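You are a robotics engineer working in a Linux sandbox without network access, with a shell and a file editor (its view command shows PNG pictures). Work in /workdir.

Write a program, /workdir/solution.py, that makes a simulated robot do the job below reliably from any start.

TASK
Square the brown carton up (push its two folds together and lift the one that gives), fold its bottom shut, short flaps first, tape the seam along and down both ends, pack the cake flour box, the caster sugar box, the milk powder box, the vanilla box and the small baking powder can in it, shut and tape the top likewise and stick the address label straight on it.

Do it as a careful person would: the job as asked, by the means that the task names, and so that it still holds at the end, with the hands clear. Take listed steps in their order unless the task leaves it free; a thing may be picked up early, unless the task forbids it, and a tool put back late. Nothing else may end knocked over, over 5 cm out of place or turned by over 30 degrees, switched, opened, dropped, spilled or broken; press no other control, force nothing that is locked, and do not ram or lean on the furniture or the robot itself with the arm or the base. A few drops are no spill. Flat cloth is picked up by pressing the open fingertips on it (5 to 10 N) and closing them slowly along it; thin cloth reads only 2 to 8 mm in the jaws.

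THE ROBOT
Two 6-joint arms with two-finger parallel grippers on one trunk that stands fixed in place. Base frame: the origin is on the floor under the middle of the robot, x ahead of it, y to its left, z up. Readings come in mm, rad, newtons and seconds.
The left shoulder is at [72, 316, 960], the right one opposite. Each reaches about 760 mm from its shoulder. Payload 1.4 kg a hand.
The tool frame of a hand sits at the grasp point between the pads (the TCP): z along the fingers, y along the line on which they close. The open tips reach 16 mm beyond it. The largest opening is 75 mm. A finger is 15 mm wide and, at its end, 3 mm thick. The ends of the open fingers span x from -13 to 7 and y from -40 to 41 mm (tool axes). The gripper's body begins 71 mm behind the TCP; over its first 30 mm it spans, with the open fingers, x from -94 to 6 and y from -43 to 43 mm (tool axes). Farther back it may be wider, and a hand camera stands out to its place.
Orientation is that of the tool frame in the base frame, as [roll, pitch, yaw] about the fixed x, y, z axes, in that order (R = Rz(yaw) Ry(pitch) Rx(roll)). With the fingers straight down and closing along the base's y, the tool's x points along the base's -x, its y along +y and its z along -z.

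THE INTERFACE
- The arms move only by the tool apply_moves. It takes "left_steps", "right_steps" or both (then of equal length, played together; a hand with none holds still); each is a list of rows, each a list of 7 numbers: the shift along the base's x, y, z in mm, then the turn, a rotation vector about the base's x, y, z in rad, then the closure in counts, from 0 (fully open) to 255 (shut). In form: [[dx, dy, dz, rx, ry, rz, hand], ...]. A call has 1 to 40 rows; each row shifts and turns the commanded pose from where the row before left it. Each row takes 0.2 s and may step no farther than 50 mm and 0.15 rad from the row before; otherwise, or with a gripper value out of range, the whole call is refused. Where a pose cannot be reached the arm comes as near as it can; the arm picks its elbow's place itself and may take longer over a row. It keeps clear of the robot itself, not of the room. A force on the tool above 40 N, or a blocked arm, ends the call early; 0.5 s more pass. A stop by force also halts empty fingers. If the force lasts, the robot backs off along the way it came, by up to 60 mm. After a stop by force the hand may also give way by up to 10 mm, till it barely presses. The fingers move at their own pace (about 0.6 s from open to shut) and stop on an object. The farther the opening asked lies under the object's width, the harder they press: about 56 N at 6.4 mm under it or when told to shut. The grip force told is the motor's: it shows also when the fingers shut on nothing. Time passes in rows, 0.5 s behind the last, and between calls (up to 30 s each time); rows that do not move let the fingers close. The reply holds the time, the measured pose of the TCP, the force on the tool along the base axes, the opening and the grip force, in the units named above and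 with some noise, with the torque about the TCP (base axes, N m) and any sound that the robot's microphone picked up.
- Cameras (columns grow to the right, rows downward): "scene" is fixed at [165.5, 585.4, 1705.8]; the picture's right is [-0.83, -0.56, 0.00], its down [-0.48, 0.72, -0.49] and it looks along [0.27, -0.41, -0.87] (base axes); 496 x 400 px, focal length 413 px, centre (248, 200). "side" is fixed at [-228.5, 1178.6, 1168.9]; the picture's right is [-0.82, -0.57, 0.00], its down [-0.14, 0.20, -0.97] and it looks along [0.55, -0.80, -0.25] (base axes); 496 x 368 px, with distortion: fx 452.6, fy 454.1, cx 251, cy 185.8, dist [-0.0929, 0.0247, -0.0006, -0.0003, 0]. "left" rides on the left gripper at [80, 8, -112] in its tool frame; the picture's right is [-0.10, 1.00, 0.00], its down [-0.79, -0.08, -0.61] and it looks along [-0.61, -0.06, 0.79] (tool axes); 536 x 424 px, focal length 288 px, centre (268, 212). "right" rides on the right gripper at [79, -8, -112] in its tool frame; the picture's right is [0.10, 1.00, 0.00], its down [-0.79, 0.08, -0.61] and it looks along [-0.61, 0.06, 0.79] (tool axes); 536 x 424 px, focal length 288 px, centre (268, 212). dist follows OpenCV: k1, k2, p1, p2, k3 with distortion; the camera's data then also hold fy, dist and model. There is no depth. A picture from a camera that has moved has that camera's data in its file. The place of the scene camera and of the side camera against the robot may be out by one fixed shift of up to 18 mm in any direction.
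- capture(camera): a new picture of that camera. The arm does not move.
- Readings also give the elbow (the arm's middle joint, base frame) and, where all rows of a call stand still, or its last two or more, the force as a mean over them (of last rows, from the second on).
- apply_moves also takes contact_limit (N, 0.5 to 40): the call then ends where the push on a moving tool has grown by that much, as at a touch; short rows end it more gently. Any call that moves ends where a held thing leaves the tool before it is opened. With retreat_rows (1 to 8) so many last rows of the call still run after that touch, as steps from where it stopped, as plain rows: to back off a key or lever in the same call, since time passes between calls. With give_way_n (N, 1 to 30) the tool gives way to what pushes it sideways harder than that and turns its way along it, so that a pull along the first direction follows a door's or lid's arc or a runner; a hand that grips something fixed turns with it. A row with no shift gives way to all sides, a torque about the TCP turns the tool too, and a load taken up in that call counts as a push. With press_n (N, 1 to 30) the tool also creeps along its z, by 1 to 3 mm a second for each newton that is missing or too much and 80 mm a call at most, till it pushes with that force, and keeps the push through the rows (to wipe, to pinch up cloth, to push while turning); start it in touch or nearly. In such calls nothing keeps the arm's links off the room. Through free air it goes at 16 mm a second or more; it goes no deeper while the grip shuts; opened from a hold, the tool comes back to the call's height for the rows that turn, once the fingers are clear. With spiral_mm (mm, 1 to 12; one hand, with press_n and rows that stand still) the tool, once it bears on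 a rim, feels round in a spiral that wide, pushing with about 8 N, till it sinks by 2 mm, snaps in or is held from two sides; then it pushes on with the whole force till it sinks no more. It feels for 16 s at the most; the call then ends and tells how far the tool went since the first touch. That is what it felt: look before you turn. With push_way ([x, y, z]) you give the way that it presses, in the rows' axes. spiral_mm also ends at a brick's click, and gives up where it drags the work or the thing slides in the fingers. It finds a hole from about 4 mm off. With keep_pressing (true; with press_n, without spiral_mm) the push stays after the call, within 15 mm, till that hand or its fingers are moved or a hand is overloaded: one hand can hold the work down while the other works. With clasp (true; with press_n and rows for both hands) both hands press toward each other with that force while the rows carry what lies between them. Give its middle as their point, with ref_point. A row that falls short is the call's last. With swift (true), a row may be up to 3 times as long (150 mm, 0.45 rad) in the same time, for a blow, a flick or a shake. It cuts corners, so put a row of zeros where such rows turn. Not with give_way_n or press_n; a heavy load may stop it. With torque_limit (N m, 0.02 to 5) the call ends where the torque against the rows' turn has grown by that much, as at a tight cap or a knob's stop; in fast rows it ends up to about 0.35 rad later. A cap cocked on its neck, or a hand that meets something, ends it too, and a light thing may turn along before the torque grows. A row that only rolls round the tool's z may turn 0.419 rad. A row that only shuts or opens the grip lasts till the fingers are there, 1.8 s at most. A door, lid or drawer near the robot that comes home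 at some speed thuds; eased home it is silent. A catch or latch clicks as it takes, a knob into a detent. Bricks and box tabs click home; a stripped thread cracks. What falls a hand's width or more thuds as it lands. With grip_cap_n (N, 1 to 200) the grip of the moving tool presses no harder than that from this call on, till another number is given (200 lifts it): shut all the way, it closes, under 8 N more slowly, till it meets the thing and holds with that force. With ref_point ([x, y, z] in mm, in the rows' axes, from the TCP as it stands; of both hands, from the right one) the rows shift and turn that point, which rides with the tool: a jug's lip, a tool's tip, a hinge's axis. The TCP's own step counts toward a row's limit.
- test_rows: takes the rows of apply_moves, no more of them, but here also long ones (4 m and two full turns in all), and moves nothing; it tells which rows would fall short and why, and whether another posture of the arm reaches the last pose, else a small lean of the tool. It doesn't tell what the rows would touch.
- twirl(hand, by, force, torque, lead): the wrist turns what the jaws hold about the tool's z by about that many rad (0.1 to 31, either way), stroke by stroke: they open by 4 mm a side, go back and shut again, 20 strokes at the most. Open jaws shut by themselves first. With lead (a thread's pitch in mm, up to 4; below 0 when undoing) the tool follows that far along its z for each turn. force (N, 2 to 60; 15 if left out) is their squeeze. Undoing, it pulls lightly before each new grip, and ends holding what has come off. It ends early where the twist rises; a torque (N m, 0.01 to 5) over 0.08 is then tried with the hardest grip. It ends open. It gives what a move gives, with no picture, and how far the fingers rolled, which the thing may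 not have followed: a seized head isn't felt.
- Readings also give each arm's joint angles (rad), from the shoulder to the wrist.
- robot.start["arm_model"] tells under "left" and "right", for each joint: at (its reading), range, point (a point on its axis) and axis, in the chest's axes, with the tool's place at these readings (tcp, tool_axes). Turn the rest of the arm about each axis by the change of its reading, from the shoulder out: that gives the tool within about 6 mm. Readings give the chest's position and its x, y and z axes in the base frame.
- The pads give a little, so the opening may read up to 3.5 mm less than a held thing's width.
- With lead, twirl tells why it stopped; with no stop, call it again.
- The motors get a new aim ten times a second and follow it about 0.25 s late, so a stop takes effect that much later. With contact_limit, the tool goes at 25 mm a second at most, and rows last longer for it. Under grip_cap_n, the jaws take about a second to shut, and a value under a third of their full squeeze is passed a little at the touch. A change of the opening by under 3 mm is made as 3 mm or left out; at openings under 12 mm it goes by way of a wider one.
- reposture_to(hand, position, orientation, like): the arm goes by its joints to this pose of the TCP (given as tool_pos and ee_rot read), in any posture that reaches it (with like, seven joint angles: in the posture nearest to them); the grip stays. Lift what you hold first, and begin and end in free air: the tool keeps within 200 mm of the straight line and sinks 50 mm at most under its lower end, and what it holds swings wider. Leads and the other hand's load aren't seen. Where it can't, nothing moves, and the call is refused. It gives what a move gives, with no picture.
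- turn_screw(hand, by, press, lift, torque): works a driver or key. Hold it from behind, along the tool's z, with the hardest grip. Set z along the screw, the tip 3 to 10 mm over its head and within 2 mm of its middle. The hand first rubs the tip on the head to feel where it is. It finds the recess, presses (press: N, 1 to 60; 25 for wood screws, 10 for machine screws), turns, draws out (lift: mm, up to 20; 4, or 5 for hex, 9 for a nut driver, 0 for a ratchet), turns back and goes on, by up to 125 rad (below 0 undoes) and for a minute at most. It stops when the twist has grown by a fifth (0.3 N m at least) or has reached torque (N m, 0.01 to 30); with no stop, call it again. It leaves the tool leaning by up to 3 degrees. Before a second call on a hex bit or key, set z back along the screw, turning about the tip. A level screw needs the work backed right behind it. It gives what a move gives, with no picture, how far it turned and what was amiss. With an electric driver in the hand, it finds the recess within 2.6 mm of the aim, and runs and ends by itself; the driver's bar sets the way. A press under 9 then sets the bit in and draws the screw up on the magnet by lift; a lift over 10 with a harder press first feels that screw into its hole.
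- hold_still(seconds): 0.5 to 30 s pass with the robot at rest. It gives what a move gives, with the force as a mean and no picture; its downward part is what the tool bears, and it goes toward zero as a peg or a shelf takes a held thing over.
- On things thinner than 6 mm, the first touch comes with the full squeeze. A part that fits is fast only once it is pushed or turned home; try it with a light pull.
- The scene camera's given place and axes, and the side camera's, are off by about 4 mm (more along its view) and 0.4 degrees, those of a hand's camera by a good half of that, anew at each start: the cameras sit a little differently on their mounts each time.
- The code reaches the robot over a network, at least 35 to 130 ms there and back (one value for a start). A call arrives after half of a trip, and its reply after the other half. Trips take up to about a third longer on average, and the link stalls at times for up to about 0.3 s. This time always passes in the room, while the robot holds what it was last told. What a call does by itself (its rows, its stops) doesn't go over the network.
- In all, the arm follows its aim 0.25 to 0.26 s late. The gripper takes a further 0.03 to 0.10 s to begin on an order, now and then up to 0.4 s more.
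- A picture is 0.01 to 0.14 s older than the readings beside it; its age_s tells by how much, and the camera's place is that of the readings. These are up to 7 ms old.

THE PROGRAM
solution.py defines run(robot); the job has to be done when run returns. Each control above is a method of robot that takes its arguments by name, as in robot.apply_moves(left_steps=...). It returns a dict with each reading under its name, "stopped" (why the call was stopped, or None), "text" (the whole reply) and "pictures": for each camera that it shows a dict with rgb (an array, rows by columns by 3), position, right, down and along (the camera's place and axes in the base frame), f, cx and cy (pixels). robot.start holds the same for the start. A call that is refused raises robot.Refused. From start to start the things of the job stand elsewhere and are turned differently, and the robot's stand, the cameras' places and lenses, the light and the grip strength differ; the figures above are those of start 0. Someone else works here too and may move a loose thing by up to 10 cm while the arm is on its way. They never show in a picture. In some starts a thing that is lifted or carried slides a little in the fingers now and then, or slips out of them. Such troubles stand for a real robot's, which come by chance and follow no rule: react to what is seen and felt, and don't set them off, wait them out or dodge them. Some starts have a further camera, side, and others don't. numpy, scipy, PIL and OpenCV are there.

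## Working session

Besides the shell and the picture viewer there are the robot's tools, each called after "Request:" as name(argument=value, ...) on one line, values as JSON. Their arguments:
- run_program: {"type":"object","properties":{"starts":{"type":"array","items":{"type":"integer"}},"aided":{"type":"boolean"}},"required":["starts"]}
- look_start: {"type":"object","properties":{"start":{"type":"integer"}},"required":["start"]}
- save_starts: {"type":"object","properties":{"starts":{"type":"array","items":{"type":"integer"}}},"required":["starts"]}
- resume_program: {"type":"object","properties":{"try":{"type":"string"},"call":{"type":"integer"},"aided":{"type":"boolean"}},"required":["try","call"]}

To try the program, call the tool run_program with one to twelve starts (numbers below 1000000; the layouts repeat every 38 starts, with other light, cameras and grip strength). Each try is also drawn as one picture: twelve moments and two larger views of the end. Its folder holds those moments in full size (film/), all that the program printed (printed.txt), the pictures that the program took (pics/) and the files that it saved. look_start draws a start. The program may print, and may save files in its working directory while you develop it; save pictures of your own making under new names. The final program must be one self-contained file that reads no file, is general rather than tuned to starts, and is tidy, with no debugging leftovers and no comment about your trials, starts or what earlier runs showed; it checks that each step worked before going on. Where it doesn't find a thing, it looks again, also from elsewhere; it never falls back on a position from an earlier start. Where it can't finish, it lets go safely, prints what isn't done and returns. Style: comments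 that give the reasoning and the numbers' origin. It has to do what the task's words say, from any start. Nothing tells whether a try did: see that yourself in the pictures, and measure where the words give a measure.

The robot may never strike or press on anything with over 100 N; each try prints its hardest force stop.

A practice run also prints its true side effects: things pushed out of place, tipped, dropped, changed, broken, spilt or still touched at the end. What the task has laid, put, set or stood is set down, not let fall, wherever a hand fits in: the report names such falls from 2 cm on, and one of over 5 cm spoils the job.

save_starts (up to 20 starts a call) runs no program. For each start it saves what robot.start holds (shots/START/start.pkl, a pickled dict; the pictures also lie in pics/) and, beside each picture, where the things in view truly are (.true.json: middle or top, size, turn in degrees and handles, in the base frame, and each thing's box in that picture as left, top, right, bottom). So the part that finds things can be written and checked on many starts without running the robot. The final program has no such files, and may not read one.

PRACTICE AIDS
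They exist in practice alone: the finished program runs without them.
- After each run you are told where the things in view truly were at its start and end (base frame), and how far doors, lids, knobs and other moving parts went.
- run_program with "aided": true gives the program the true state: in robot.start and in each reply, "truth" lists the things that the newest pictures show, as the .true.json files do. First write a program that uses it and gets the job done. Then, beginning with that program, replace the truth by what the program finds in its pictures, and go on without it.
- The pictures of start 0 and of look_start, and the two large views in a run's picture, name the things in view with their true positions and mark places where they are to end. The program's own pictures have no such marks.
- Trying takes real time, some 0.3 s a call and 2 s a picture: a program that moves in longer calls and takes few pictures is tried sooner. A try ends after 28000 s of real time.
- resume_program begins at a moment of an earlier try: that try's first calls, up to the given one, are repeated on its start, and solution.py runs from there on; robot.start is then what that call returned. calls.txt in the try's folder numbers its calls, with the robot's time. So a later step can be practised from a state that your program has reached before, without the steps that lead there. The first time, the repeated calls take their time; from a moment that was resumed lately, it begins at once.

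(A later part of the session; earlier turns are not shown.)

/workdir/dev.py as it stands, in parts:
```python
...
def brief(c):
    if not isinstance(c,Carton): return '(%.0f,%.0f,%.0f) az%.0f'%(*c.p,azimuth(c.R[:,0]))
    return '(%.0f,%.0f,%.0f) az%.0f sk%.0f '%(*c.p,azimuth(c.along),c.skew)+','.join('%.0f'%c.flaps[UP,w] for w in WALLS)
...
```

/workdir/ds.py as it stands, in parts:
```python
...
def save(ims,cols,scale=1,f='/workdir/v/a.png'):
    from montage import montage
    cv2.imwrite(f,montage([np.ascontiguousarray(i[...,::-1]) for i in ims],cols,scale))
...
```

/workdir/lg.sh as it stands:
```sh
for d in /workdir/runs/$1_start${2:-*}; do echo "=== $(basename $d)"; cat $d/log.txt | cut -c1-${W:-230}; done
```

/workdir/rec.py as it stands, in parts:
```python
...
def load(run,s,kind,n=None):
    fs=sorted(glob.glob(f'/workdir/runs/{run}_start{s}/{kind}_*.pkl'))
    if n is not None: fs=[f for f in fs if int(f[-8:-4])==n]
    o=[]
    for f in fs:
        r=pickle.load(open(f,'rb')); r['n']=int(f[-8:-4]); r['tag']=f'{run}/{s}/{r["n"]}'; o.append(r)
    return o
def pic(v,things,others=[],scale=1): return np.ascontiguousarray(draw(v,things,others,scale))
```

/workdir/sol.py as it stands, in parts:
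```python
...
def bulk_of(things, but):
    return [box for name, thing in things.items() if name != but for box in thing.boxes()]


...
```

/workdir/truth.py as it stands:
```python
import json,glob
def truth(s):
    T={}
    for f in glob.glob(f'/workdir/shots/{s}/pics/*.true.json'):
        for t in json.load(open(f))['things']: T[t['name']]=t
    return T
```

```bash
cd /workdir && W=200 bash lg.sh 071
```

```text
=== 071_start10
frame [0.  2.2 0.4] can(-1,1) gun(-2,-1) flour(0,-0) sugar(-0,-0) powder(-0,0) vanilla(1,1) label(2,-2) carton(0,0)
edge 336.2063710138476 views 20 carton (502,-68,746) az91 sk2 0,0,0,0
-- finding the things cpu 36s == ck1 call 34 t79
#49 release_gun:4 gun (591,-357,779) az-65 m0.92/1v 0s d(2,-3,2) yaw1.0 tilt0
-- readying the tape gun cpu 1s == ck2 call 50 t106
#65 find_lying:1 carton (478,-48,747) az99 sk2 0,0,0,0 m0.57/2v 1s d(0,-2,1) r(-0,-0,0.2) sk0 0,0,0,0
#95 find_lying:1 carton (476,45,820) az94 sk92 0,0,0,0 m0.61/2v 1s d(3,0,1) r(0,-0,0.5) sk0 -1,0,?,0
-- squaring the carton up cpu 4s == ck3 call 96 t192
#110 stand_up:18 carton (494,6,864) az109 sk89 -0,-1,-0,1 m0.57/2v 1s d(11,0,-2) r(-0,0,-1.0) sk2 -1,-1,-1,2 BAD
-- standing it up cpu 4s == ck4 call 111 t224
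#123 fold_short_flaps:16 carton (493,9,864) az110 sk88 85,92,2,-5 m0.60/2v 2s d(4,-1,-2) r(-0,-0,-0.5) sk0 1,1,3,-3
#139 crease:29 carton (498,9,865) az111 sk88 88,92,41,-4 m0.57/2v 2s d(3,-0,-1) r(0,1,0.4) sk-0 0,1,2,-2
#155 crease:29 carton (500,10,864) az111 sk89 87,90,39,29 m0.54/2v 2s d(3,1,-2) r(-0,1,0.5) sk-0 0,-1,-1,-0
#167 flatten:14 carton (507,11,864) az110 sk89 86,89,41,47 m0.54/2v 1s d(2,0,-2) r(-0,1,0.1) sk0 -2,-2,-6,0
-- folding the bottom shut cpu 10s == ck5 call 168 t365
   ! 190 run_strip:14 heard: rip
   ! 194 run_strip:18 heard: rip
   ! 195 run_strip:25 heard: rip
   ! 196 run_strip:25 heard: rip
   ! 199 run_strip:25 heard: rip
   ! 200 run_strip:26 heard: snap
#211 release_gun:4 gun (595,-360,779) az-65 m0.92/1v 0s d(1,-3,2) yaw0.8 tilt0
#215 tape_right_half:11 carton (507,12,863) az111 sk88 88,88,31,78 m0.54/2v 1s d(3,1,-3) r(-0,1,0.3) sk-0 -3,-3,-59,-13 BAD
#231 act:7 carton (502,11,866) az-142 sk89 89,88,91,89 m0.51/4v 6s d(2,-1,-1) r(-0,-0,-0.4) sk0 -1,-3,1,-1
#243 act:7 carton (510,8,863) az-74 sk89 88,88,77,67 m0.55/2v 2s d(4,-0,-3) r(-0,-1,0.0) sk0 -2,-3,-13,-23 BAD
   ! 264 run_strip:13 heard: rip
   ! 265 run_strip:14 heard: rip
   ! 266 run_strip:15 heard: rip
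   ! 269 run_strip:18 heard: rip
   ! 270 run_strip:25 heard: rip
   ! 271 run_strip:25 heard: rip
   ! 274 run_strip:25 heard: rip
   ! 275 run_strip:26 heard: snap
#284 release_gun:4 gun (598,-354,779) az-64 m0.93/1v 0s d(1,-3,2) yaw0.3 tilt0
#288 tape_right_half:11 carton (511,10,863) az106 sk89 88,88,74,77 m0.53/2v 1s d(3,1,-3) r(-0,0,-0.1) sk0 -3,-2,-17,-13 BAD
-- taping the bottom cpu 17s == ck6 call 289 t597
#307 turn_over:28 carton (415,41,792) az99 sk91 0,1,2,-2 m0.62/2v 2s d(3,-1,-0) r(-0,1,-0.2) sk0 0,-1,1,-2
-- turning the carton over cpu 4s == ck7 call 308 t636
#322 spread_long_flaps:14 carton (419,36,794) az91 sk91 -0,-1,-10,-9 m0.61/2v 1s d(1,-2,2) r(-1,1,-0.5) sk-0 -0,-2,1,-1
#334 splay_short_flaps:12 carton (432,39,793) az97 sk92 -14,-16,-11,-8 m0.60/2v 1s d(2,-0,1) r(-1,1,-0.3) sk1 1,-3,-0,0
While trying to splay the short flaps: a short flap is still in the way.
#339 look_again:1 carton (433,38,793) az96 sk92 -14,-16,-11,-8 m0.59/2v 1s d(3,-1,1) r(-1,1,-0.5) sk1 0,-3,0,-0
#351 splay_short_flaps:12 carton (432,40,795) az98 sk92 -14,-18,-11,-6 m0.55/2v 1s d(-1,2,3) r(-1,0,-0.1) sk1 4,-3,0,2
While trying to splay the short flaps: a short flap is still in the way.
#356 look_again:1 carton (436,38,794) az97 sk92 -17,-21,-11,-8 m0.59/2v 1s d(3,-1,1) r(-1,1,-0.5) sk1 0,-6,0,-0
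#368 splay_short_flaps:12 carton (434,41,796) az97 sk92 -16,-21,-13,-6 m0.52/2v 1s d(1,3,4) r(-1,1,-0.9) sk0 3,-4,-2,2
#391 pack:13 carton (436,39,794) az97 sk92 -19,-20,-12,-8 m0.56/2v 1s d(2,-0,1) r(-1,1,-0.5) sk0 0,-3,-1,1
#398 act:7 carton (454,40,794) az130 sk92 -19,-20,-12,-8 m0.00/0v 1s  BAD
While trying to pack the caster sugar box: the left arm finds no free way to [ 298.   87. 1029.].
#406 attempt:8 sugar (552,297,760) az90 m0.73/1v 0s d(1,-2,-1) yaw0.6 tilt0
   c 411 act:3 [19.] d(29,18,1) r(-1,0,5.0) sk0 0,-3,?,? the carton is not where it was
While trying to pack the caster sugar box: the carton is not where it was.
#419 attempt:8 sugar (552,297,760) az90 m0.73/1v 0s d(1,-2,-1) yaw0.7 tilt0
   c 424 act:3 [18.] d(29,18,1) r(-1,0,5.0) sk0 0,-3,?,? the carton is not where it was
While trying to pack the caster sugar box: the carton is not where it was.
#432 attempt:8 sugar (552,297,760) az90 m0.71/1v 0s d(1,-2,-1) yaw0.4 tilt0
FAILED packing Trouble('could not pack the caster sugar box') ['pack_goods:2310', 'attempt:1449']
=== 071_start17
frame [-0.3  1.2 -1.5] can(-2,-0) gun(-2,-1) flour(0,0) sugar(0,-0) powder(1,1) vanilla(0,2) label(1,-0) carton(0,-1)
edge 286.50692079012714 views 20 carton (501,38,746) az88 sk2 0,0,0,0
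-- finding the things cpu 30s == ck1 call 34 t80
#49 release_gun:4 gun (549,-271,778) az-61 m0.89/1v 0s d(1,-0,1) yaw1.2 tilt0
-- readying the tape gun cpu 0s == ck2 call 50 t106
#65 find_lying:1 carton (435,52,745) az94 sk2 0,0,0,0 m0.57/2v 1s d(1,2,-2) r(-0,0,0.3) sk0 0,0,0,0
   low open_folds:2 (-25,) 2
#95 find_lying:1 carton (430,135,818) az95 sk93 0,0,0,0 m0.58/2v 1s d(2,1,-1) r(0,-0,0.2) sk0 -1,0,0,0
-- squaring the carton up cpu 4s == ck3 call 96 t189
#110 stand_up:18 carton (430,122,865) az111 sk94 99,-12,0,-0 m0.45/2v 4s d(-4,29,-1) r(-0,1,-0.0) sk21 98,-12,0,2 BAD
-- standing it up cpu 6s == ck4 call 111 t222
   low fold_short_flaps:3 (26,) 0
#123 fold_short_flaps:16 carton (405,-18,866) az145 sk71 5,21,-0,-8 m0.53/2v 4s d(8,-1,0) r(0,-0,0.7) sk2 -3,4,1,-1
While trying to fold the short flaps: a short flap is not folded.
#128 look_again:1 carton (402,-17,867) az145 sk70 9,17,-1,-8 m0.57/2v 1s d(5,0,1) r(-0,0,-0.0) sk0 -0,-0,1,-2
   low fold_short_flaps:3 (46,) -31
While trying to fold the short flaps: the hands have no room for the next step.
#133 look_again:1 carton (401,-17,867) az145 sk69 9,17,-1,-9 m0.57/2v 1s d(4,0,1) r(-1,0,0.2) sk0 -0,-1,0,-2
   low fold_short_flaps:3 (46,) -31
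While trying to fold the short flaps: the hands have no room for the next step.
#138 look_again:1 carton (400,-17,867) az145 sk70 9,17,-1,-8 m0.58/2v 1s d(4,0,1) r(-1,0,0.0) sk0 0,-1,0,-2
FAILED folding the bottom shut Trouble('could not fold the short flaps') ['shut_bottom:2401', 'fold_shut:1835', 'attempt:1449']
=== 071_start36
frame [-17.7   0.9  -0.8] can(-3,-3) gun(-1,1) flour(0,-0) sugar(1,0) powder(0,-1) vanilla(-0,-1) label(0,1) carton(2,1)
edge 265.9862023528585 views 20 carton (406,15,747) az91 sk2 0,0,0,0
-- finding the things cpu 35s == ck1 call 34 t80
#49 release_gun:4 gun (496,-321,779) az-62 m0.92/1v 0s d(-1,-4,2) yaw0.5 tilt0
-- readying the tape gun cpu 0s == ck2 call 50 t106
   ! 60 open_folds:30 stopped in row 5 (right hand): the force on the tool passed its limit at 41 N (the readings are from after the stop); the commanded pose is now the measured one
While trying to square the carton up: stopped in row 5 (right hand): the force on the tool passed its limit at 41 N (the readings are from after the stop); the commanded pose is now the measured one.
#69 find_lying:1 carton (405,16,746) az91 sk2 0,0,0,0 m0.60/2v 1s d(-3,1,0) r(-0,-0,0.0) sk0 0,0,0,0
   ! 79 open_folds:30 stopped in row 5 (right hand): the force on the tool passed its limit at 45 N (the readings are from after the stop); the commanded pose is now the measured one
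While trying to square the carton up: stopped in row 5 (right hand): the force on the tool passed its limit at 45 N (the readings are from after the stop); the commanded pose is now the measured one.
#88 find_lying:1 carton (405,19,747) az90 sk2 0,0,0,0 m0.60/2v 1s d(-3,2,1) r(-0,0,-0.0) sk0 0,0,0,0
   ! 98 open_folds:30 stopped in row 5 (right hand): the force on the tool passed its limit at 50 N (the readings are from after the stop); the commanded pose is now the measured one
While trying to square the carton up: stopped in row 5 (right hand): the force on the tool passed its limit at 50 N (the readings are from after the stop); the commanded pose is now the measured one.
#107 find_lying:1 carton (405,19,748) az91 sk2 0,0,0,0 m0.59/2v 1s d(-3,2,1) r(-0,0,0.1) sk0 0,0,0,0
FAILED squaring the carton up Trouble('could not square the carton up') ['erect_carton:2393', 'attempt:1449']
=== 071_start5
frame [-1.1 -0.2  0.6] can(-2,0) gun(-2,-1) flour(1,0) sugar(0,0) powder(0,0) vanilla(-0,0) label(1,-2) carton(0,-0)
edge 282.61513400484444 views 20 carton (448,59,746) az84 sk2 0,0,0,0
-- finding the things cpu 35s == ck1 call 34 t80
#48 release_gun:4 gun (524,-268,779) az-63 m0.90/1v 0s d(3,-1,2) yaw0.3 tilt0
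-- readying the tape gun cpu 0s == ck2 call 49 t104
#79 find_lying:1 carton (465,138,817) az86 sk93 0,0,0,0 m0.55/2v 1s d(0,-1,-1) r(0,0,0.4) sk0 -1,0,?,0
-- squaring the carton up cpu 2s == ck3 call 80 t169
#94 stand_up:18 carton (417,84,867) az119 sk89 2,1,-0,1 m0.46/2v 1s d(-3,8,0) r(-0,1,0.7) sk7 1,1,-1,2 BAD
-- standing it up cpu 4s == ck4 call 95 t202
#107 fold_short_flaps:16 carton (431,73,865) az121 sk87 95,96,1,-6 m0.56/2v 2s d(1,1,-1) r(0,-0,0.3) sk-0 2,2,2,-2
#123 crease:29 carton (432,73,865) az121 sk87 90,88,43,-7 m0.54/2v 2s d(2,1,-1) r(0,0,0.1) sk-0 1,1,2,-2
#139 crease:29 carton (432,71,864) az122 sk88 90,87,42,28 m0.52/2v 2s d(2,1,-3) r(-0,1,0.0) sk-0 1,-0,2,-0
#151 flatten:14 carton (439,71,864) az122 sk88 88,88,46,48 m0.51/2v 1s d(2,-2,-2) r(-1,1,0.3) sk1 -1,-1,-1,1
-- folding the bottom shut cpu 9s == ck5 call 152 t340
   ! 172 run_strip:14 heard: rip
   ! 177 run_strip:25 heard: snap, rip
   ! 179 run_strip:22 heard: snap, rip
   ! 182 run_strip:26 heard: snap
#193 release_gun:4 gun (526,-264,778) az-62 m0.90/1v 0s d(4,-1,1) yaw0.0 tilt0
#197 tape_right_half:11 carton (439,72,864) az123 sk87 -20,88,80,79 m0.51/2v 1s d(2,-2,-2) r(0,2,1.0) sk-0 -110,-1,1,1 BAD
While trying to tape the seam: the tape does not hold the flaps.
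#202 look_again:1 carton (440,74,865) az122 sk87 -20,88,34,79 m0.51/2v 1s d(2,0,-1) r(0,1,0.5) sk-1 -110,-1,-45,1 BAD
   ! 222 run_strip:14 heard: rip
   ! 226 run_strip:18 heard: rip
   ! 227 run_strip:25 heard: rip
   ! 228 run_strip:25 heard: rip
   ! 229 run_strip:22 heard: rip
   ! 232 run_strip:26 heard: snap
#243 release_gun:4 gun (526,-266,778) az-63 m0.90/1v 0s d(4,-1,1) yaw0.1 tilt0
#247 tape_right_half:11 carton (440,76,863) az122 sk88 88,88,46,80 m0.49/2v 1s d(2,2,-3) r(0,0,0.0) sk0 -2,-2,-44,-10 BAD
#259 act:7 carton (446,78,864) az-142 sk87 88,86,88,88 m0.50/2v 3s d(2,-1,-2) r(0,1,-0.1) sk-0 -2,-4,-2,-3
#275 act:7 carton (449,78,863) az-68 sk87 88,88,92,66 m0.48/4v 5s d(1,-0,-3) r(-0,-0,0.2) sk-0 -2,-2,1,-24 BAD
   ! 296 run_strip:13 heard: rip
   ! 297 run_strip:14 heard: rip
   ! 302 run_strip:25 heard: rip
   ! 303 run_strip:25 heard: rip
   ! 306 run_strip:25 heard: rip
   ! 307 run_strip:26 heard: snap
#318 release_gun:4 gun (525,-264,778) az-63 m0.90/1v 0s d(3,-1,1) yaw0.6 tilt0
#322 tape_right_half:11 carton (450,80,863) az112 sk87 88,88,28,78 m0.50/2v 1s d(2,2,-3) r(-0,1,0.3) sk-0 -2,-2,-63,-13 BAD
-- taping the bottom cpu 24s == ck6 call 323 t657
#340 turn_over:28 carton (427,73,792) az115 sk93 -1,1,3,2 m0.55/2v 2s d(4,-2,-0) r(0,-0,-0.1) sk1 -1,-0,2,1
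-- turning the carton over cpu 5s == ck7 call 341 t694
#355 spread_long_flaps:14 carton (428,71,792) az105 sk93 -1,1,-10,-8 m0.58/2v 2s d(2,-2,-1) r(0,1,-0.2) sk0 -1,0,0,-1
#367 splay_short_flaps:12 carton (437,70,793) az110 sk92 -18,-12,-10,-6 m0.52/2v 1s d(0,-3,0) r(1,1,0.6) sk-1 -3,2,-0,1
While trying to splay the short flaps: a short flap is still in the way.
#372 look_again:1 carton (437,73,791) az110 sk92 -16,-14,-10,-8 m0.54/2v 1s d(1,1,-1) r(0,1,0.4) sk-0 -0,0,0,-1
#384 splay_short_flaps:12 carton (439,66,794) az111 sk92 -20,-13,-10,-6 m0.51/2v 1s d(-0,-4,1) r(1,1,0.6) sk-1 -3,3,0,2
While trying to splay the short flaps: a short flap is still in the way.
#389 look_again:1 carton (439,68,792) az110 sk92 -19,-15,-9,-8 m0.55/2v 1s d(0,-1,-1) r(1,1,0.2) sk-1 -2,1,1,-0
#401 splay_short_flaps:12 carton (441,62,794) az111 sk92 -20,-14,-10,-5 m0.50/2v 1s d(0,-4,2) r(1,1,0.6) sk-0 -3,3,-0,2
While trying to splay the short flaps: a short flap is still in the way.
#406 look_again:1 carton (441,65,792) az111 sk92 -21,-17,-10,-7 m0.53/2v 1s d(0,-0,-0) r(0,1,0.3) sk-1 -4,0,0,-0
FAILED packing Trouble('could not splay the short flaps') ['pack_goods:2308', 'attempt:1449']
```

```bash
cd /workdir && for s in 36 10 17 5; do echo == $s; grep "open_folds" runs/071_start$s/moves.txt | grep -v ":2[01]" | head -$([ $s = 36 ] && echo 6 || echo 10) | cut -c1-220; done
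```

```text
== 36
56 open_folds:22  l[366 202 765] e[ 1 -2  2] r[0 0 0] F[1 0 2] w0.0 r[ 369 -177  766] e[-1  1 -1] r[0 0 0] F[ 1 -1  2] w8.1
59 open_folds:25  l[360 203 742] e[-5 -1  2] r[-1  1 -1] F[-5  4 10] w0.0 r[ 364 -177  745] e[-7  1  1] r[0 1 0] F[-4 -3  9] w7.8
60 open_folds:30  r[ 366 -176  746] e[0 0 0] r[0 0 0] F[-2 -3  6] w7.8
75 open_folds:22  l[363 204 762] e[-1 -1  0] r[-1  0  0] F[ 0 -1  2] w0.0 r[ 367 -175  765] e[-3  1 -1] r[0 1 0] F[ 0 -1  3] w8.1
78 open_folds:25  l[358 204 742] e[-6 -1  2] r[-1  1  0] F[-4  3 11] w0.0 r[ 367 -176  745] e[-2  1  2] r[1 1 0] F[-5 -1  9] w7.8
79 open_folds:30  r[ 372 -167  746] e[0 0 0] r[0 0 0] F[-1  2  1] w7.8
== 10
71 open_folds:22  l[412 136 764] e[0 1 2] r[0 0 1] F[ 1 -1  3] w0.0 r[ 469 -242  765] e[-1  1 -1] r[0 0 0] F[1 1 2] w7.9
74 open_folds:25  l[406 134 740] e[-6  0 -1] r[0 1 0] F[-6  4  8] w0.0 r[ 474 -244  747] e[ 5 -1  2] r[ 0 -1  0] F[-1  0  1] w7.9
75 open_folds:30  r[ 471 -224  745] e[ 5 -6  1] r[ 0 -1 -1] F[ 1 -3  0] w7.9
76 open_folds:35  l[407 133 739] e[0 0 3] r[0 0 0] F[-1  6  6] w0.0 r[ 473 -224  746] e[1 0 2] r[0 0 0] F[-2 -2  2] w7.6
77 open_folds:35  l[407 133 740] e[ 0 -1  3] r[-1 -1  0] F[-1 11  3] w0.0 r[ 473 -224  746] e[2 0 2] r[0 0 0] F[-1 -8  1] w7.3
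78 open_folds:44  l[408 132 740] e[ 0 -1  2] r[-1 -1  0] F[-4 17  1] w0.0 r[ 473 -224  747] e[ 0  0 -4] r[0 0 0] F[  3 -15  -3] w6.9
79 open_folds:44  l[407 131 740] e[ 0 -2  3] r[-1 -1  0] F[-2 19  0] w0.0 r[ 471 -224  760] e[-1 -1 -5] r[0 1 0] F[  5 -19  -2] w6.6
80 open_folds:44  l[407 131 740] e[ 0 -2  2] r[-1  0  0] F[-3 17  0] w0.0 r[ 472 -211  803] e[1 0 1] r[1 0 0] F[  2 -15   3] w7.2
81 open_folds:44  l[408 132 740] e[ 0 -1  2] r[-1  0  0] F[0 7 1] w0.0 r[ 468 -180  849] e[2 1 2] r[1 0 0] F[ 1 -6  1] w7.6
82 open_folds:44  l[408 131 740] e[ 0 -1  2] r[-1  0  0] F[2 4 0] w0.0 r[ 460 -127  884] e[1 0 2] r[ 0 -1  0] F[ 1 -3 -1] w7.9
== 17
71 open_folds:22  l[397 238 762] e[ 1 -1  2] r[ 0  0 -1] F[0 0 2] w0.0 r[ 424 -139  764] e[1 2 0] r[0 0 0] F[1 0 2] w8.0
74 open_folds:25  l[394 239 739] e[-2  0  1] r[0 0 0] F[-3  2  7] w0.0 r[ 423 -141  745] e[0 1 4] r[0 1 0] F[-5 -2  8] w8.0
75 open_folds:30  r[ 426 -123  745] e[ 4 -6  2] r[ 0  0 -1] F[-3 -6  5] w7.8
76 open_folds:35  l[395 239 739] e[0 0 3] r[0 0 0] F[-2  5  6] w0.0 r[ 427 -124  745] e[ 1 -1  3] r[ 0  0 -1] F[-4 -3  3] w7.6
77 open_folds:35  l[395 240 739] e[0 1 3] r[0 0 0] F[-4 10  7] w0.0 r[ 430 -124  746] e[4 0 3] r[ 0 -1  0] F[-2 -7  0] w7.2
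78 open_folds:44  l[396 241 738] e[0 1 1] r[0 0 0] F[-2 12  0] w0.0 r[ 430 -124  748] e[ 1  0 -3] r[0 0 0] F[  0 -11  -4] w6.8
79 open_folds:44  l[394 240 738] e[-1 -1  1] r[0 0 0] F[-3 15  0] w0.0 r[ 437 -122  766] e[7 0 1] r[ 0 -1  0] F[  1 -18  -1] w6.8
80 open_folds:44  l[393 238 738] e[-2 -2  2] r[0 0 0] F[-3 13  0] w0.0 r[ 442 -103  817] e[14  8 15] r[ 2 -3  0] F[  1 -14   3] w7.2
81 open_folds:44  l[392 237 739] e[-3 -3  2] r[-1  0  0] F[-1  5  0] w0.0 r[431 -78 852] e[5 2 5] r[ 1 -1  0] F[ 1 -6  0] w7.6
82 open_folds:44  l[392 238 739] e[-3 -2  2] r[-1  0  0] F[-2  3  0] w0.0 r[426 -25 885] e[4 1 2] r[ 0 -1  0] F[-2 -4  0] w8.0
== 5
55 open_folds:22  l[447 251 765] e[2 0 3] r[ 0 -1  0] F[ 1 -1  2] w0.0 r[ 402 -129  768] e[1 0 3] r[0 0 0] F[0 0 3] w7.9
57 open_folds:25  l[442 250 740] e[-3 -1  1] r[0 0 0] F[-2  1  3] w0.0 r[ 405 -126  746] e[4 3 2] r[ 1 -1  0] F[-3  0  2] w7.9
58 open_folds:30  r[ 409 -114  744] e[ 5 -8  0] r[ 0 -1 -2] F[-7 -8  7] w7.9
59 open_folds:35  l[442 250 740] e[ 0 -1  2] r[ 0  0 -1] F[0 4 5] w0.0 r[ 412 -115  743] e[ 3 -1  1] r[ 0 -1 -1] F[-4 -5  3] w7.6
60 open_folds:35  l[442 250 739] e[0 0 2] r[ 0 -1  0] F[-1  9  6] w0.0 r[ 412 -115  744] e[ 3 -2  0] r[ 0 -1 -1] F[-3 -8 -1] w7.2
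61 open_folds:44  l[442 251 738] e[0 0 1] r[ 0 -1  0] F[-2 15  6] w0.0 r[ 412 -116  743] e[ 0 -1 -6] r[-1  0  0] F[ -3 -13  -3] w6.8
62 open_folds:44  l[442 251 737] e[0 0 0] r[1 0 0] F[ 0 19  4] w0.0 r[ 413 -115  755] e[ 1 -1 -7] r[-1  0 -1] F[ -2 -19  -3] w6.8
63 open_folds:44  l[444 251 738] e[2 1 1] r[ 0 -1  0] F[-1 15  0] w0.0 r[ 415 -103  797] e[ 1 -1 -2] r[1 0 0] F[ -4 -19   1] w6.8
64 open_folds:44  l[444 250 739] e[3 0 2] r[ 0 -1  0] F[-2  4  3] w0.0 r[424 -69 849] e[8 3 4] r[ 1 -1  0] F[-1 -8  1] w7.9
65 open_folds:44  l[444 250 740] e[2 0 3] r[ 0 -1  0] F[0 2 3] w0.0 r[428 -14 883] e[5 3 4] r[ 1 -1  0] F[-3 -5  2] w7.9
```

```bash
cd /workdir && for s in 17 10 5; do grep "stand_up" runs/071_start$s/moves.txt | cut -c1-220; echo; done; cat rec.py; cat ds.py | head -40
```

```text
97 stand_up:7  l[290 105 877] e[-1  1 -6] r[0 2 1] F[1 1 2] w43.8 r[ 328 -463  970] e[-2  0 -2] r[0 1 0] F[ 4 -3  2] w0.0
101 stand_up:8  l[335 107 883] e[ 0 -1  0] r[ 0 -1  0] F[-4  2  1] w43.8
102 stand_up:10  l[373 109 964] e[ 1 -2  5] r[ 0 -2 -1] F[ 0 -1 -3] w2.8
103 stand_up:12  l[514  72 990] e[ 9 -1 10] r[-1 -3 -1] F[-5  2 -2] w2.8
104 stand_up:15  l[516  70 970] e[11 -3 13] r[-1 -4 -1] F[-4  2 -1] w2.8
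106 stand_up:17  l[ 503   95 1001] e[10 -4 -1] r[ 0 -2  0] F[-1  0 -2] w39.6
107 stand_up:18  l[ 274  100 1084] e[ 1 -2  1] r[ 0 -1 -2] F[ 3 -1  4] w0.0 r[ 333  -72 1084] e[ 1 -1  1] r[0 0 0] F[-4 -3 -4] w0.0

97 stand_up:7  l[332  55 872] e[ -2   4 -15] r[1 3 0] F[ 0 -1  3] w44.2 r[ 331 -466  971] e[ 1 -3 -2] r[-1  1  0] F[ 4 -2  1] w0.0
101 stand_up:8  l[384  55 897] e[ 5  1 10] r[-1 -2  0] F[-2  0  3] w44.2
102 stand_up:10  l[415  58 961] e[-1  2 -2] r[1 0 0] F[ 0  0 -4] w2.5
103 stand_up:12  l[542  42 986] e[0 2 4] r[ 1 -2  0] F[-6  1 -4] w2.5
104 stand_up:15  l[544  39 968] e[ 2 -1 10] r[ 1 -2  0] F[-7  2 -3] w2.5
106 stand_up:17  l[ 533   76 1004] e[4 1 8] r[ 0 -2  0] F[-1  0 -2] w39.6
107 stand_up:18  l[ 323   49 1086] e[ 0 -1  3] r[ 0 -1 -1] F[ 2 -3  3] w0.0 r[ 337 -138 1048] e[-4  1 -4] r[0 1 0] F[ 0 -1 -3] w0.0

81 stand_up:7  l[316  87 872] e[ -3   3 -11] r[1 3 0] F[0 1 2] w43.6 r[ 333 -468  971] e[ 3 -5 -2] r[-1  0  0] F[ 3 -2  2] w0.0
85 stand_up:8  l[366  78 887] e[ 2 -2  4] r[ 0 -1  0] F[-3  2  2] w43.6
86 stand_up:10  l[403  75 968] e[ 2 -3  8] r[-1 -2 -1] F[ 0 -1 -3] w2.5
87 stand_up:12  l[519  40 989] e[ 5 -1  9] r[ 0 -2 -1] F[-7  3 -4] w2.5
88 stand_up:15  l[522  38 969] e[ 8 -3 12] r[-1 -3 -1] F[-7  2 -3] w2.5
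90 stand_up:17  l[ 510   60 1004] e[ 9 -5  2] r[-1 -2 -1] F[-1 -1 -2] w39.6
91 stand_up:18  l[ 264  101 1087] e[ 3 -4  4] r[-1 -1 -2] F[ 2 -2  3] w0.0 r[ 324  -67 1082] e[ 2  5 -1] r[1 0 0] F[-3 -3 -4] w0.0

from ds import *
import dev
def load(run,s,kind,n=None):
    fs=sorted(glob.glob(f'/workdir/runs/{run}_start{s}/{kind}_*.pkl'))
    if n is not None: fs=[f for f in fs if int(f[-8:-4])==n]
    o=[]
    for f in fs:
        r=pickle.load(open(f,'rb')); r['n']=int(f[-8:-4]); r['tag']=f'{run}/{s}/{r["n"]}'; o.append(r)
    return o
def pic(v,things,others=[],scale=1): return np.ascontiguousarray(draw(v,things,others,scale))
import sys,glob,pickle,os,time,copy
sys.path.insert(0,'/workdir')
import numpy as np
np.set_printoptions(precision=1,suppress=True,linewidth=190)
from sol import *
import truth as TT
STARTS=[0,1,2,4,5,6,10,16,18,29,32,36]
def raw(s,run='067'):
    st=pickle.load(open(f'/workdir/shots/{s%38}/start.pkl','rb'))
    arms={h:Arm(h,st) for h in SIDE}
    views=[pickle.load(open(f,'rb')) for f in sorted(glob.glob(f'/workdir/runs/{run}_start{s}/view_*.pkl'))[:16]]
    return arms,views
def cal(s):
    f=f'/workdir/v/cal{s}.pkl'
    if not os.path.exists(f):
        c=Calibration(*raw(s)); c.solve(); pickle.dump(c,open(f,'wb'))
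    return pickle.load(open(f,'rb'))
def tr(s):
    T=TT.truth(s%38); T.update(pickle.load(open(f'/workdir/runs/067_start{s}/touch.pkl','rb'))[1]); return T
def touches(s,arms):
    o=[]
    for h,z,q,F in pickle.load(open(f'/workdir/runs/067_start{s}/touch.pkl','rb'))[0]:
        if z==-12:
            a=copy(arms[h]); a.q=q; a.push=-5*Z; o.append(min(a.point(vec(x,y,16))[2] for x in (-13,7) for y in (-3,3))-746.7)
    return np.array(o)
def ortho(v,z,x0,x1,y0,y1,res=1.0):
    xs=np.arange(x1,x0,-res); ys=np.arange(y1,y0,-res); P=np.stack([*np.meshgrid(xs,ys,indexing='ij'),np.full((len(xs),len(ys)),z)],-1)
    uv=v.project(P).astype(np.float32); im=cv2.remap(v.rgb,uv[...,0],uv[...,1],cv2.INTER_CUBIC); ok=cv2.remap(v.free.astype(np.uint8),uv[...,0],uv[...,1],cv2.INTER_NEAREST)>0
    ok&=((P-v.p)@v.R[:,2])>0
    return im*ok[...,None],ok
def save(ims,cols,scale=1,f='/workdir/v/a.png'):
    from montage import montage
    cv2.imwrite(f,montage([np.ascontiguousarray(i[...,::-1]) for i in ims],cols,scale))
def draw(v,things,others=[],scale=1,crop=None):
    im=cv2.resize(v.rgb,None,fx=scale,fy=scale,interpolation=cv2.INTER_CUBIC)
    for t in things:
        w,px,n=Spots(t,5).seen(v,others)
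        if len(w):
            off,st=nearest_edges(v,px,n,1.2); q=st*np.exp(-.5*(off/1.2)**2)
            for p,k in zip(px,q): cv2.circle(im,tuple(int(x) for x in (p+.5)*scale),1,(0,255,0) if k>.3 else (255,0,0),-1)
```

```bash
cd /workdir && cat > /tmp/a.py <<'EOF'
from rec import *
ims=[]
for s,n in ((17,110),(10,110)):
    r=load('071',s,'loc',n)[0]; others=bulk_of(r['things'],CARTON)
    for v in r['views']: ims.append(pic(v,[r['result']],others)[:300])
    print(dev.brief(r['guesses'][0]),dev.brief(r['result']),dev.brief(r['true']))
save(ims,2,1.3)
EOF
PYTHONPATH=. python3 /tmp/a.py
```

```text
Traceback (most recent call last):
  File "/tmp/a.py", line 1, in <module>
    from rec import *
  File "/workdir/rec.py", line 1, in <module>
    from ds import *
  File "/workdir/ds.py", line 5, in <module>
    from sol import *
  File "/workdir/sol.py", line 5, in <module>
    import cv2
ModuleNotFoundError: No module named 'cv2'
```

View /workdir/v/a.png

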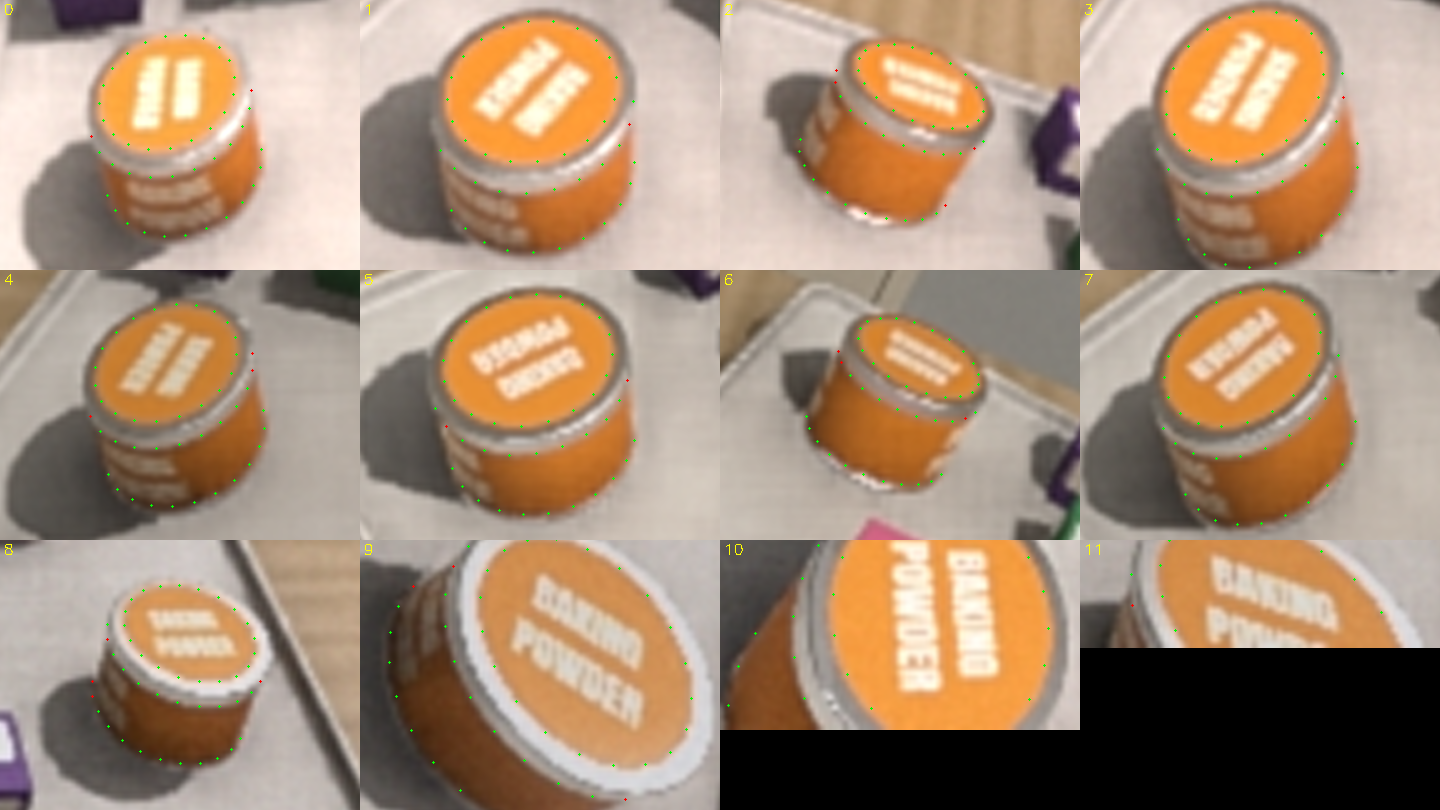

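```bash
cd /workdir && export OPENBLAS_NUM_THREADS=1 && python3 - < /tmp/a.py
```

```text
(430,60,866) az115 sk93 0,0,0,0 (430,122,865) az111 sk94 99,-12,0,-0 (434,93,866) az111 sk73 1,0,0,-2
(478,0,866) az110 sk92 0,0,0,0 (494,6,864) az109 sk89 -0,-1,-0,1 (484,6,866) az110 sk87 1,0,0,-1
```

View /workdir/v/a.png

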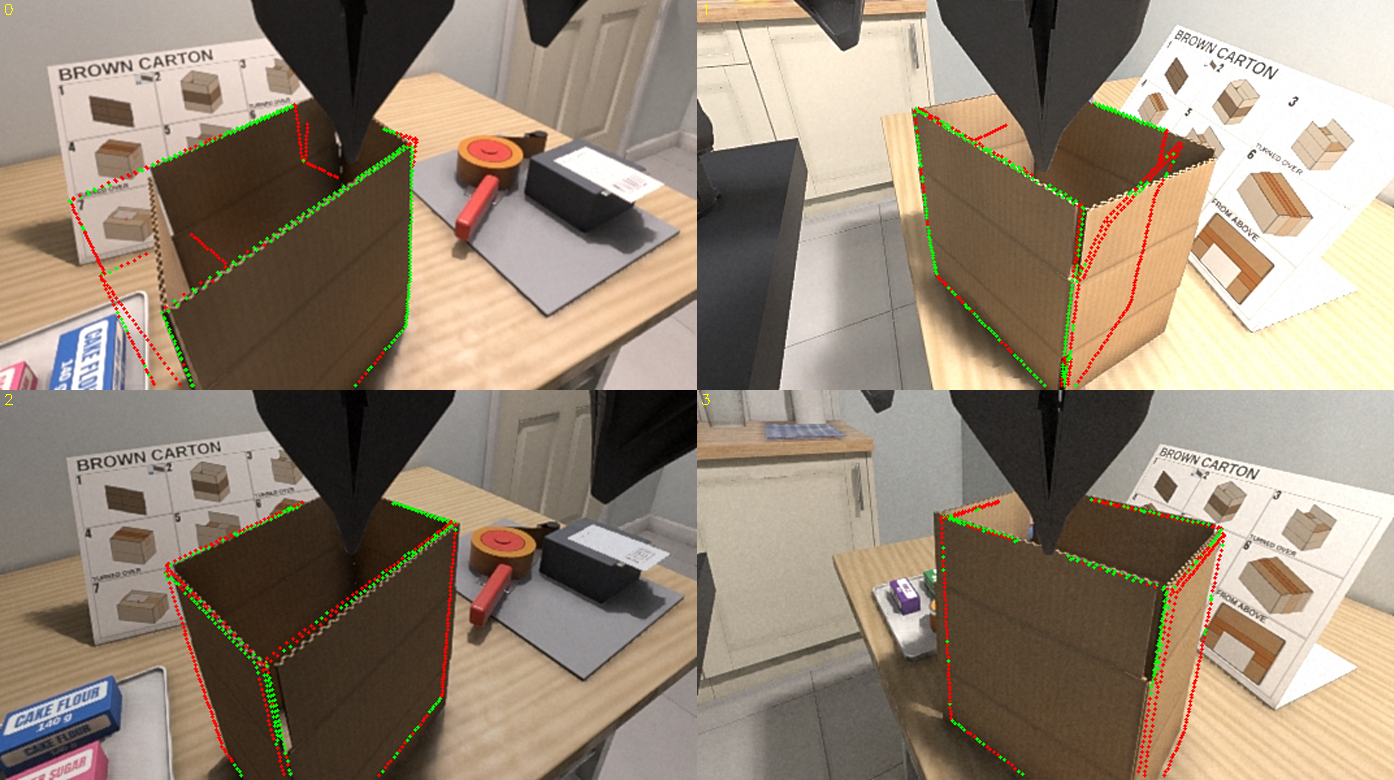

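```bash
cd /workdir && export OPENBLAS_NUM_THREADS=1 && python3 - <<'EOF'
from rec import *
ims=[]
for s,n in ((10,215),(10,288),(5,197),(5,322)):
    r=load('071',s,'loc',n)[0]
    for v in r['views'][:2]: ims.append(v.rgb[40:300,90:450])
save(ims,4,1.0)
EOF
grep -n "run_strip\|hold_shut" runs/071_start5/moves.txt | head -17 | cut -d: -f2- | cut -c1-170
```

```text
164 hold_shut:10  l[395 143 988] e[ 0 -1 -1] r[0 0 0] F[1 1 2] w74.9
166 hold_shut:11  l[395 143 953] e[ 1  0 -1] r[ 0 -1 -1] F[1 0 3] w74.2
167 hold_shut:12  l[395 145 916] e[ 0  2 -2] r[ 1 -1 -1] F[ 0  0 20] w39.6
168 run_strip:10  r[514 -62 863] e[ 0 -4 -4] r[-1  0  0] F[ 1  1 -2] w22.0
171 run_strip:13  r[497 -30 861] e[-9  4 -5] r[1 1 1] F[ 6 -4 -6] w22.0 l[397 144 918] e[3 0 0] r[ 1 -1 -1] F[-2  3 20] w39.2
172 run_strip:14  r[495 -31 884] e[-10   4  -7] r[1 2 1] F[ 2 -6 -7] w22.0
173 run_strip:15  r[487 -11 931] e[ -5   2 -11] r[0 1 0] F[-1 -1 -8] w22.0 l[394 145 916] e[ 0  1 -2] r[ 1 -1 -1] F[ 0  0 21] w39.2
175 run_strip:17  r[489 -18 933] e[-3 -4  9] r[ 0  0 -1] F[ 1  0 -1] w22.0
176 run_strip:18  r[482 -23 924] e[-10  -9  -4] r[-2  2 -1] F[-2 -2 -1] w22.0
177 run_strip:25  r[463  25 924] e[-16  -1  -4] r[0 2 1] F[-2 -3 -2] w22.0
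178 run_strip:25  r[443  63 924] e[-14  -3  -4] r[-1  2  1] F[-3 -4 -3] w22.0
179 run_strip:22  l[378 179 957] e[ 5  2 -1] r[ 0 -2 -1] F[ 0  0 -3] w39.2
180 run_strip:23  l[326 473 971] e[-3  3 -1] r[ 1  0 -1] F[-2 -2 -2] w39.2
181 run_strip:25  r[409 121 925] e[-15   0  -3] r[0 2 1] F[-2 -4 -2] w22.0
182 run_strip:26  r[ 430  108 1033] e[ 0 -3  2] r[0 0 0] F[-1  0 -8] w22.0
212 hold_shut:10  l[393 149 963] e[ 0  3 -2] r[ 1  0 -1] F[1 0 3] w74.9
216 hold_shut:11  l[395 147 933] e[2 1 3] r[0 0 0] F[-1 -1  2] w43.2
```

View /workdir/v/a.png

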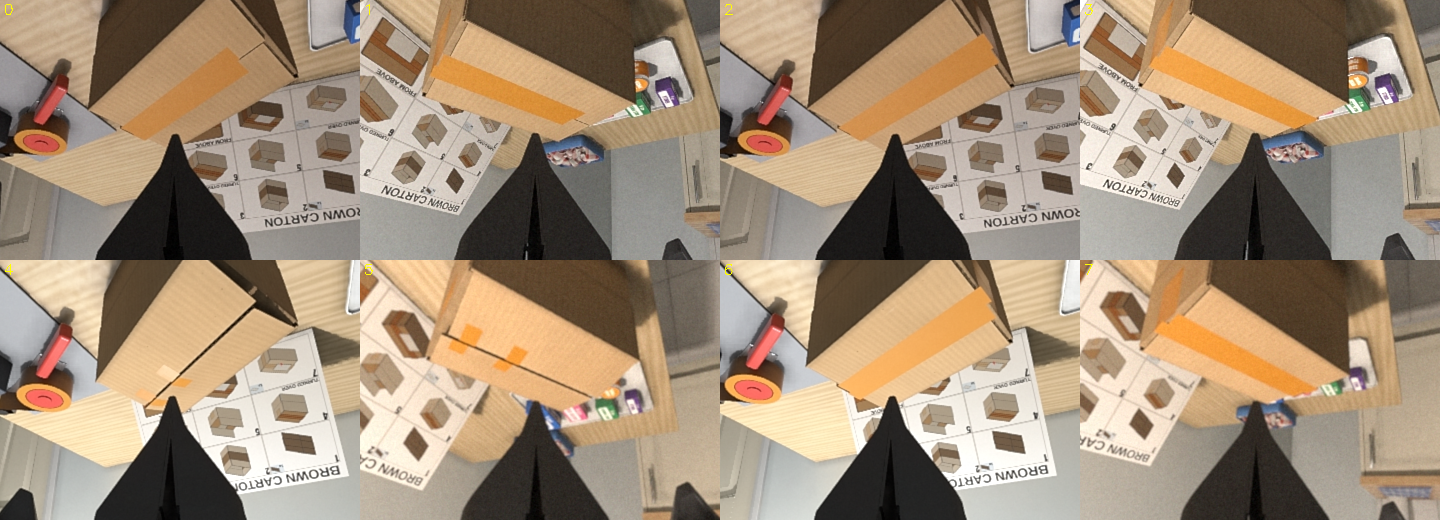

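```bash
cd /workdir && for s in 5 10; do grep "run_strip" runs/071_start$s/moves.txt | grep -v ":2[23] " | tail -n +$([ $s = 5 ] && echo 11 || echo 1) | sed 's/ l\[.*//' | cut -c1-100 | paste - - ; echo; done; grep -n "def strip" -A32 old/ex2.py | cut -c1-260
```

```text
218 run_strip:10  r[518 -60 861] e[ 1 -6 -8] r[-2  1  0] F[ 0  0 -1] w22.0	221 run_strip:13  r[499 -31 859] e[-4  2 -9] r[1 1 0] F[ 6 -5 -5] w22.0
222 run_strip:14  r[501 -30 885] e[-3  3 -8] r[1 1 0] F[ 2 -5 -8] w22.0	223 run_strip:15  r[491  -7 932] e[  1   5 -12] r[1 1 0] F[ 0 -1 -8] w22.0
225 run_strip:17  r[492 -12 938] e[ 1  0 12] r[ 0 -1  0] F[ 0 -1 -2] w22.0	226 run_strip:18  r[483 -18 926] e[-7 -7 -4] r[-1  2  0] F[-1 -1 -1] w22.0
227 run_strip:25  r[463  27 926] e[-12   1  -4] r[0 2 1] F[-4 -4 -2] w22.0	228 run_strip:25  r[442  64 926] e[-11  -2  -4] r[-1  2  1] F[-3 -4 -2] w22.0
231 run_strip:25  r[410 120 926] e[-10  -1  -4] r[-1  1  1] F[-3 -5 -2] w22.0	232 run_strip:26  r[ 429  112 1034] e[4 1 2] r[ 0 -1  0] F[-1  0 -8] w22.0
293 run_strip:10  r[503 -68 862] e[ 0 -6 -6] r[-2  0  0] F[ 0  0 -1] w22.0	296 run_strip:13  r[492 -33 866] e[-3  5 -2] r[1 0 1] F[ 6 -5 -5] w22.0
297 run_strip:14  r[492 -33 890] e[-3  5 -3] r[1 0 1] F[ 2 -6 -8] w22.0	298 run_strip:15  r[487  -7 945] e[3 7 1] r[2 0 0] F[-4 -4 -6] w22.0
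300 run_strip:17  r[485 -17 925] e[ 0 -2 -2] r[-1  0  0] F[ 0 -1 -1] w22.0	301 run_strip:18  r[484 -18 924] e[-1 -3 -6] r[-1  1  0] F[-2 -3 -2] w22.0
302 run_strip:25  r[468  25 924] e[-4  2 -7] r[0 1 1] F[-3 -4 -1] w22.0	303 run_strip:25  r[452  67 924] e[-3  2 -6] r[-1  1  1] F[-2 -5 -1] w22.0
306 run_strip:25  r[428 130 924] e[-4  4 -6] r[0 1 1] F[-2 -5 -2] w22.0	307 run_strip:26  r[ 442  115 1024] e[ 5  0 -8] r[-1  1 -1] F[ 2  3 -5] w22.0

186 run_strip:10  r[ 552 -136  857] e[-4 -6 -9] r[-2  1  0] F[ 0  0 -3] w21.8	189 run_strip:13  r[ 552 -108  861] e[ 2 -2 -5] r[ 1  0 -1] F[ 5 -6 -6] w21.8
190 run_strip:14  r[ 552 -108  885] e[ 1 -3 -6] r[ 0  0 -1] F[ 2 -7 -8] w21.8	191 run_strip:15  r[538 -79 931] e[ -4   3 -11] r[1 1 0] F[ 0  0 -7] w21.8
193 run_strip:17  r[540 -83 936] e[-2  0 11] r[ 0  0 -1] F[ 1 -1 -1] w21.8	194 run_strip:18  r[537 -85 932] e[-6 -3  3] r[0 1 0] F[-2 -2 -2] w21.8
195 run_strip:25  r[523 -40 932] e[-9  3  4] r[0 1 0] F[-3 -3  0] w21.8	196 run_strip:25  r[511   3 932] e[-8  3  4] r[0 1 0] F[-4 -3 -1] w21.8
199 run_strip:25  r[488  66 933] e[-8  6  5] r[1 1 1] F[-3 -5 -2] w21.8	200 run_strip:26  r[ 500   48 1032] e[ 0 -1  2] r[0 0 0] F[ 0  0 -8] w21.8
261 run_strip:10  r[ 545 -136  858] e[ -2   0 -11] r[-1  2  1] F[ 5  0 -6] w21.8	264 run_strip:13  r[ 540 -110  871] e[-1  1  2] r[0 0 0] F[ 5 -6 -5] w21.8
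265 run_strip:14  r[ 542 -109  896] e[1 3 3] r[ 1 -1  0] F[ 2 -6 -9] w21.8	266 run_strip:15  r[536 -85 952] e[2 3 7] r[ 1 -1  0] F[-4 -2 -8] w21.8
268 run_strip:17  r[533 -89 930] e[-1 -2  4] r[0 0 0] F[ 0 -1 -1] w21.8	269 run_strip:18  r[531 -89 927] e[-3 -2 -3] r[-1  0  0] F[-3 -3 -2] w21.8
270 run_strip:25  r[520 -42 928] e[-5  6 -3] r[0 1 1] F[-5 -5 -2] w21.8	271 run_strip:25  r[508  -2 928] e[-5  3 -3] r[0 1 1] F[-4 -4 -1] w21.8
274 run_strip:25  r[491  62 928] e[-5  5 -2] r[0 1 1] F[-2 -4 -2] w21.8	275 run_strip:26  r[ 501   46 1028] e[ 2  0 -4] r[0 0 0] F[-1  0 -8] w21.8

49:def strip(r,c,hold,to=113):
50-    g=Long(c,BOTTOM); az=azimuth(g.along); al=g.along; L=r.arm[LEFT]
51-    side=[0]; G=lambda s,z,psi,fs=0,fz=0:(*gun_tool(hold,g.top+s*al+z*Z+side[0]*g.out,az,psi),fs*al+fz*Z)
52-    H=L.aim; down=L.push; brace=lambda f:(*H,down-f*al)
53-    r.travel({RIGHT:G(-150,-48,-35)[:2]}); r.settle(RIGHT,tries=2)
54-    r.follow({RIGHT:[G(-125,-48,-35),G(-125,-48,-35,6)],LEFT:[brace(0),brace(3)]},speed=40,wait=2); tellgun(r,g,'wall')
55-    r.follow({RIGHT:[G(-125,-12,-35,6,.5)]},speed=40,wait=1); tellgun(r,g,'up')
56-    r.follow({RIGHT:[G(-127,-12,-35),G(-138,0,-30),G(-132,26,-15),G(-100,28,5)],LEFT:[brace(0)]*4},speed=60,wait=1); r.settle(RIGHT,tries=1); see(r,c,'over')
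57-    r.follow({RIGHT:[G(-100,10,5)]},speed=40,wait=1); tellgun(r,g,'touch')
58-    r.follow({RIGHT:[G(-100,14,5,0,-5)]},speed=40,wait=1); tellgun(r,g,'top')
59-    def onward(s):
60-        R=r.arm[RIGHT]; side[0]-=.7*(R.point(R.touch)-g.top)@g.out
61-        r.follow({RIGHT:[G(s,14,10,1,-5)]},speed=60,wait=1); tellgun(r,g,'s%d'%s)
62-    onward(-60); onward(-15)
63-    p,R=L.aim; r.follow({LEFT:[(p,R,0*Z),(p+40*Z+40*al,R)]},speed=100); r.travel({LEFT:PARK[LEFT]}); see(r,c,'left off')
64-    onward(to-8)
65-    r.follow({RIGHT:[G(to-8,16,10),G(to-8,50,0),G(to-20,115,-20)]},speed=100,wait=1); return see(r,c,'taped')
66-PARK={LEFT:(vec(330,500,990),pointing(20,10)),RIGHT:(vec(330,-440,990),pointing(20,-10))}
67-def put_gun(r,G,hold):
68-    a=r.arm[RIGHT]; R=G[1]@hold[1].T; p=G[0]-R@hold[0]
69-    r.travel({RIGHT:(p+60*Z,R)}); r.line(RIGHT,p+14*Z,wait=1); r.settle(RIGHT,tries=2); show(r,RIGHT,'over board')
70-    r.line(RIGHT,p-2*Z,speed=40,wait=1); show(r,RIGHT,'down'); a.load=(0,0*Z)
71-    r.line(RIGHT,p,speed=40,wait=1); r.grip({RIGHT:jaws(50)},wait=3); a.held=None; r.shift(RIGHT,90*Z)
72-    G2=gun_truth(r); r.room.things['gun']=gun_boxes(*G2); print('gun',G2[0],azimuth(G2[1][:,0]),'meant',G[0],azimuth(G[1][:,0])); return G2
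73-
74-def take_gun(r,G,ga=-42,deep=6):
75-    P=grasp_pose(G,1,0,ga); P=(P[0]-deep*Z,P[1]); take(r,P); p,R=r.arm[RIGHT].pose(); hold=R.T@(G[0]-p),R.T@G[1]; print('hold',hold[0])
76-    r.grip({RIGHT:SHUT},wait=2); true_hold(r,hold,'gripped'); gun_in_hand(r,hold); r.shift(RIGHT,70*Z,speed=60,wait=2); show(r,RIGHT,'lifted')
77-    if __debug__: hold=true_hold(r,hold,'lifted')
78-    gun_in_hand(r,hold); return hold
79-def press_on(r,c,off=85,lean=35,F=17):
80-    L=r.arm[LEFT]; L.touch=vec(7,0,16); L.grip=jaws(56); A=lambda z:astride(c,BOTTOM,LEFT,off,z,lean)
81-    r.travel({LEFT:A(30)}); r.settle(LEFT,tries=1); r.follow({LEFT:[A(0),(*A(0),-F/2*Z),(*A(0),-F*Z)]},speed=50,wait=2); show(r,LEFT,'pressing')
```

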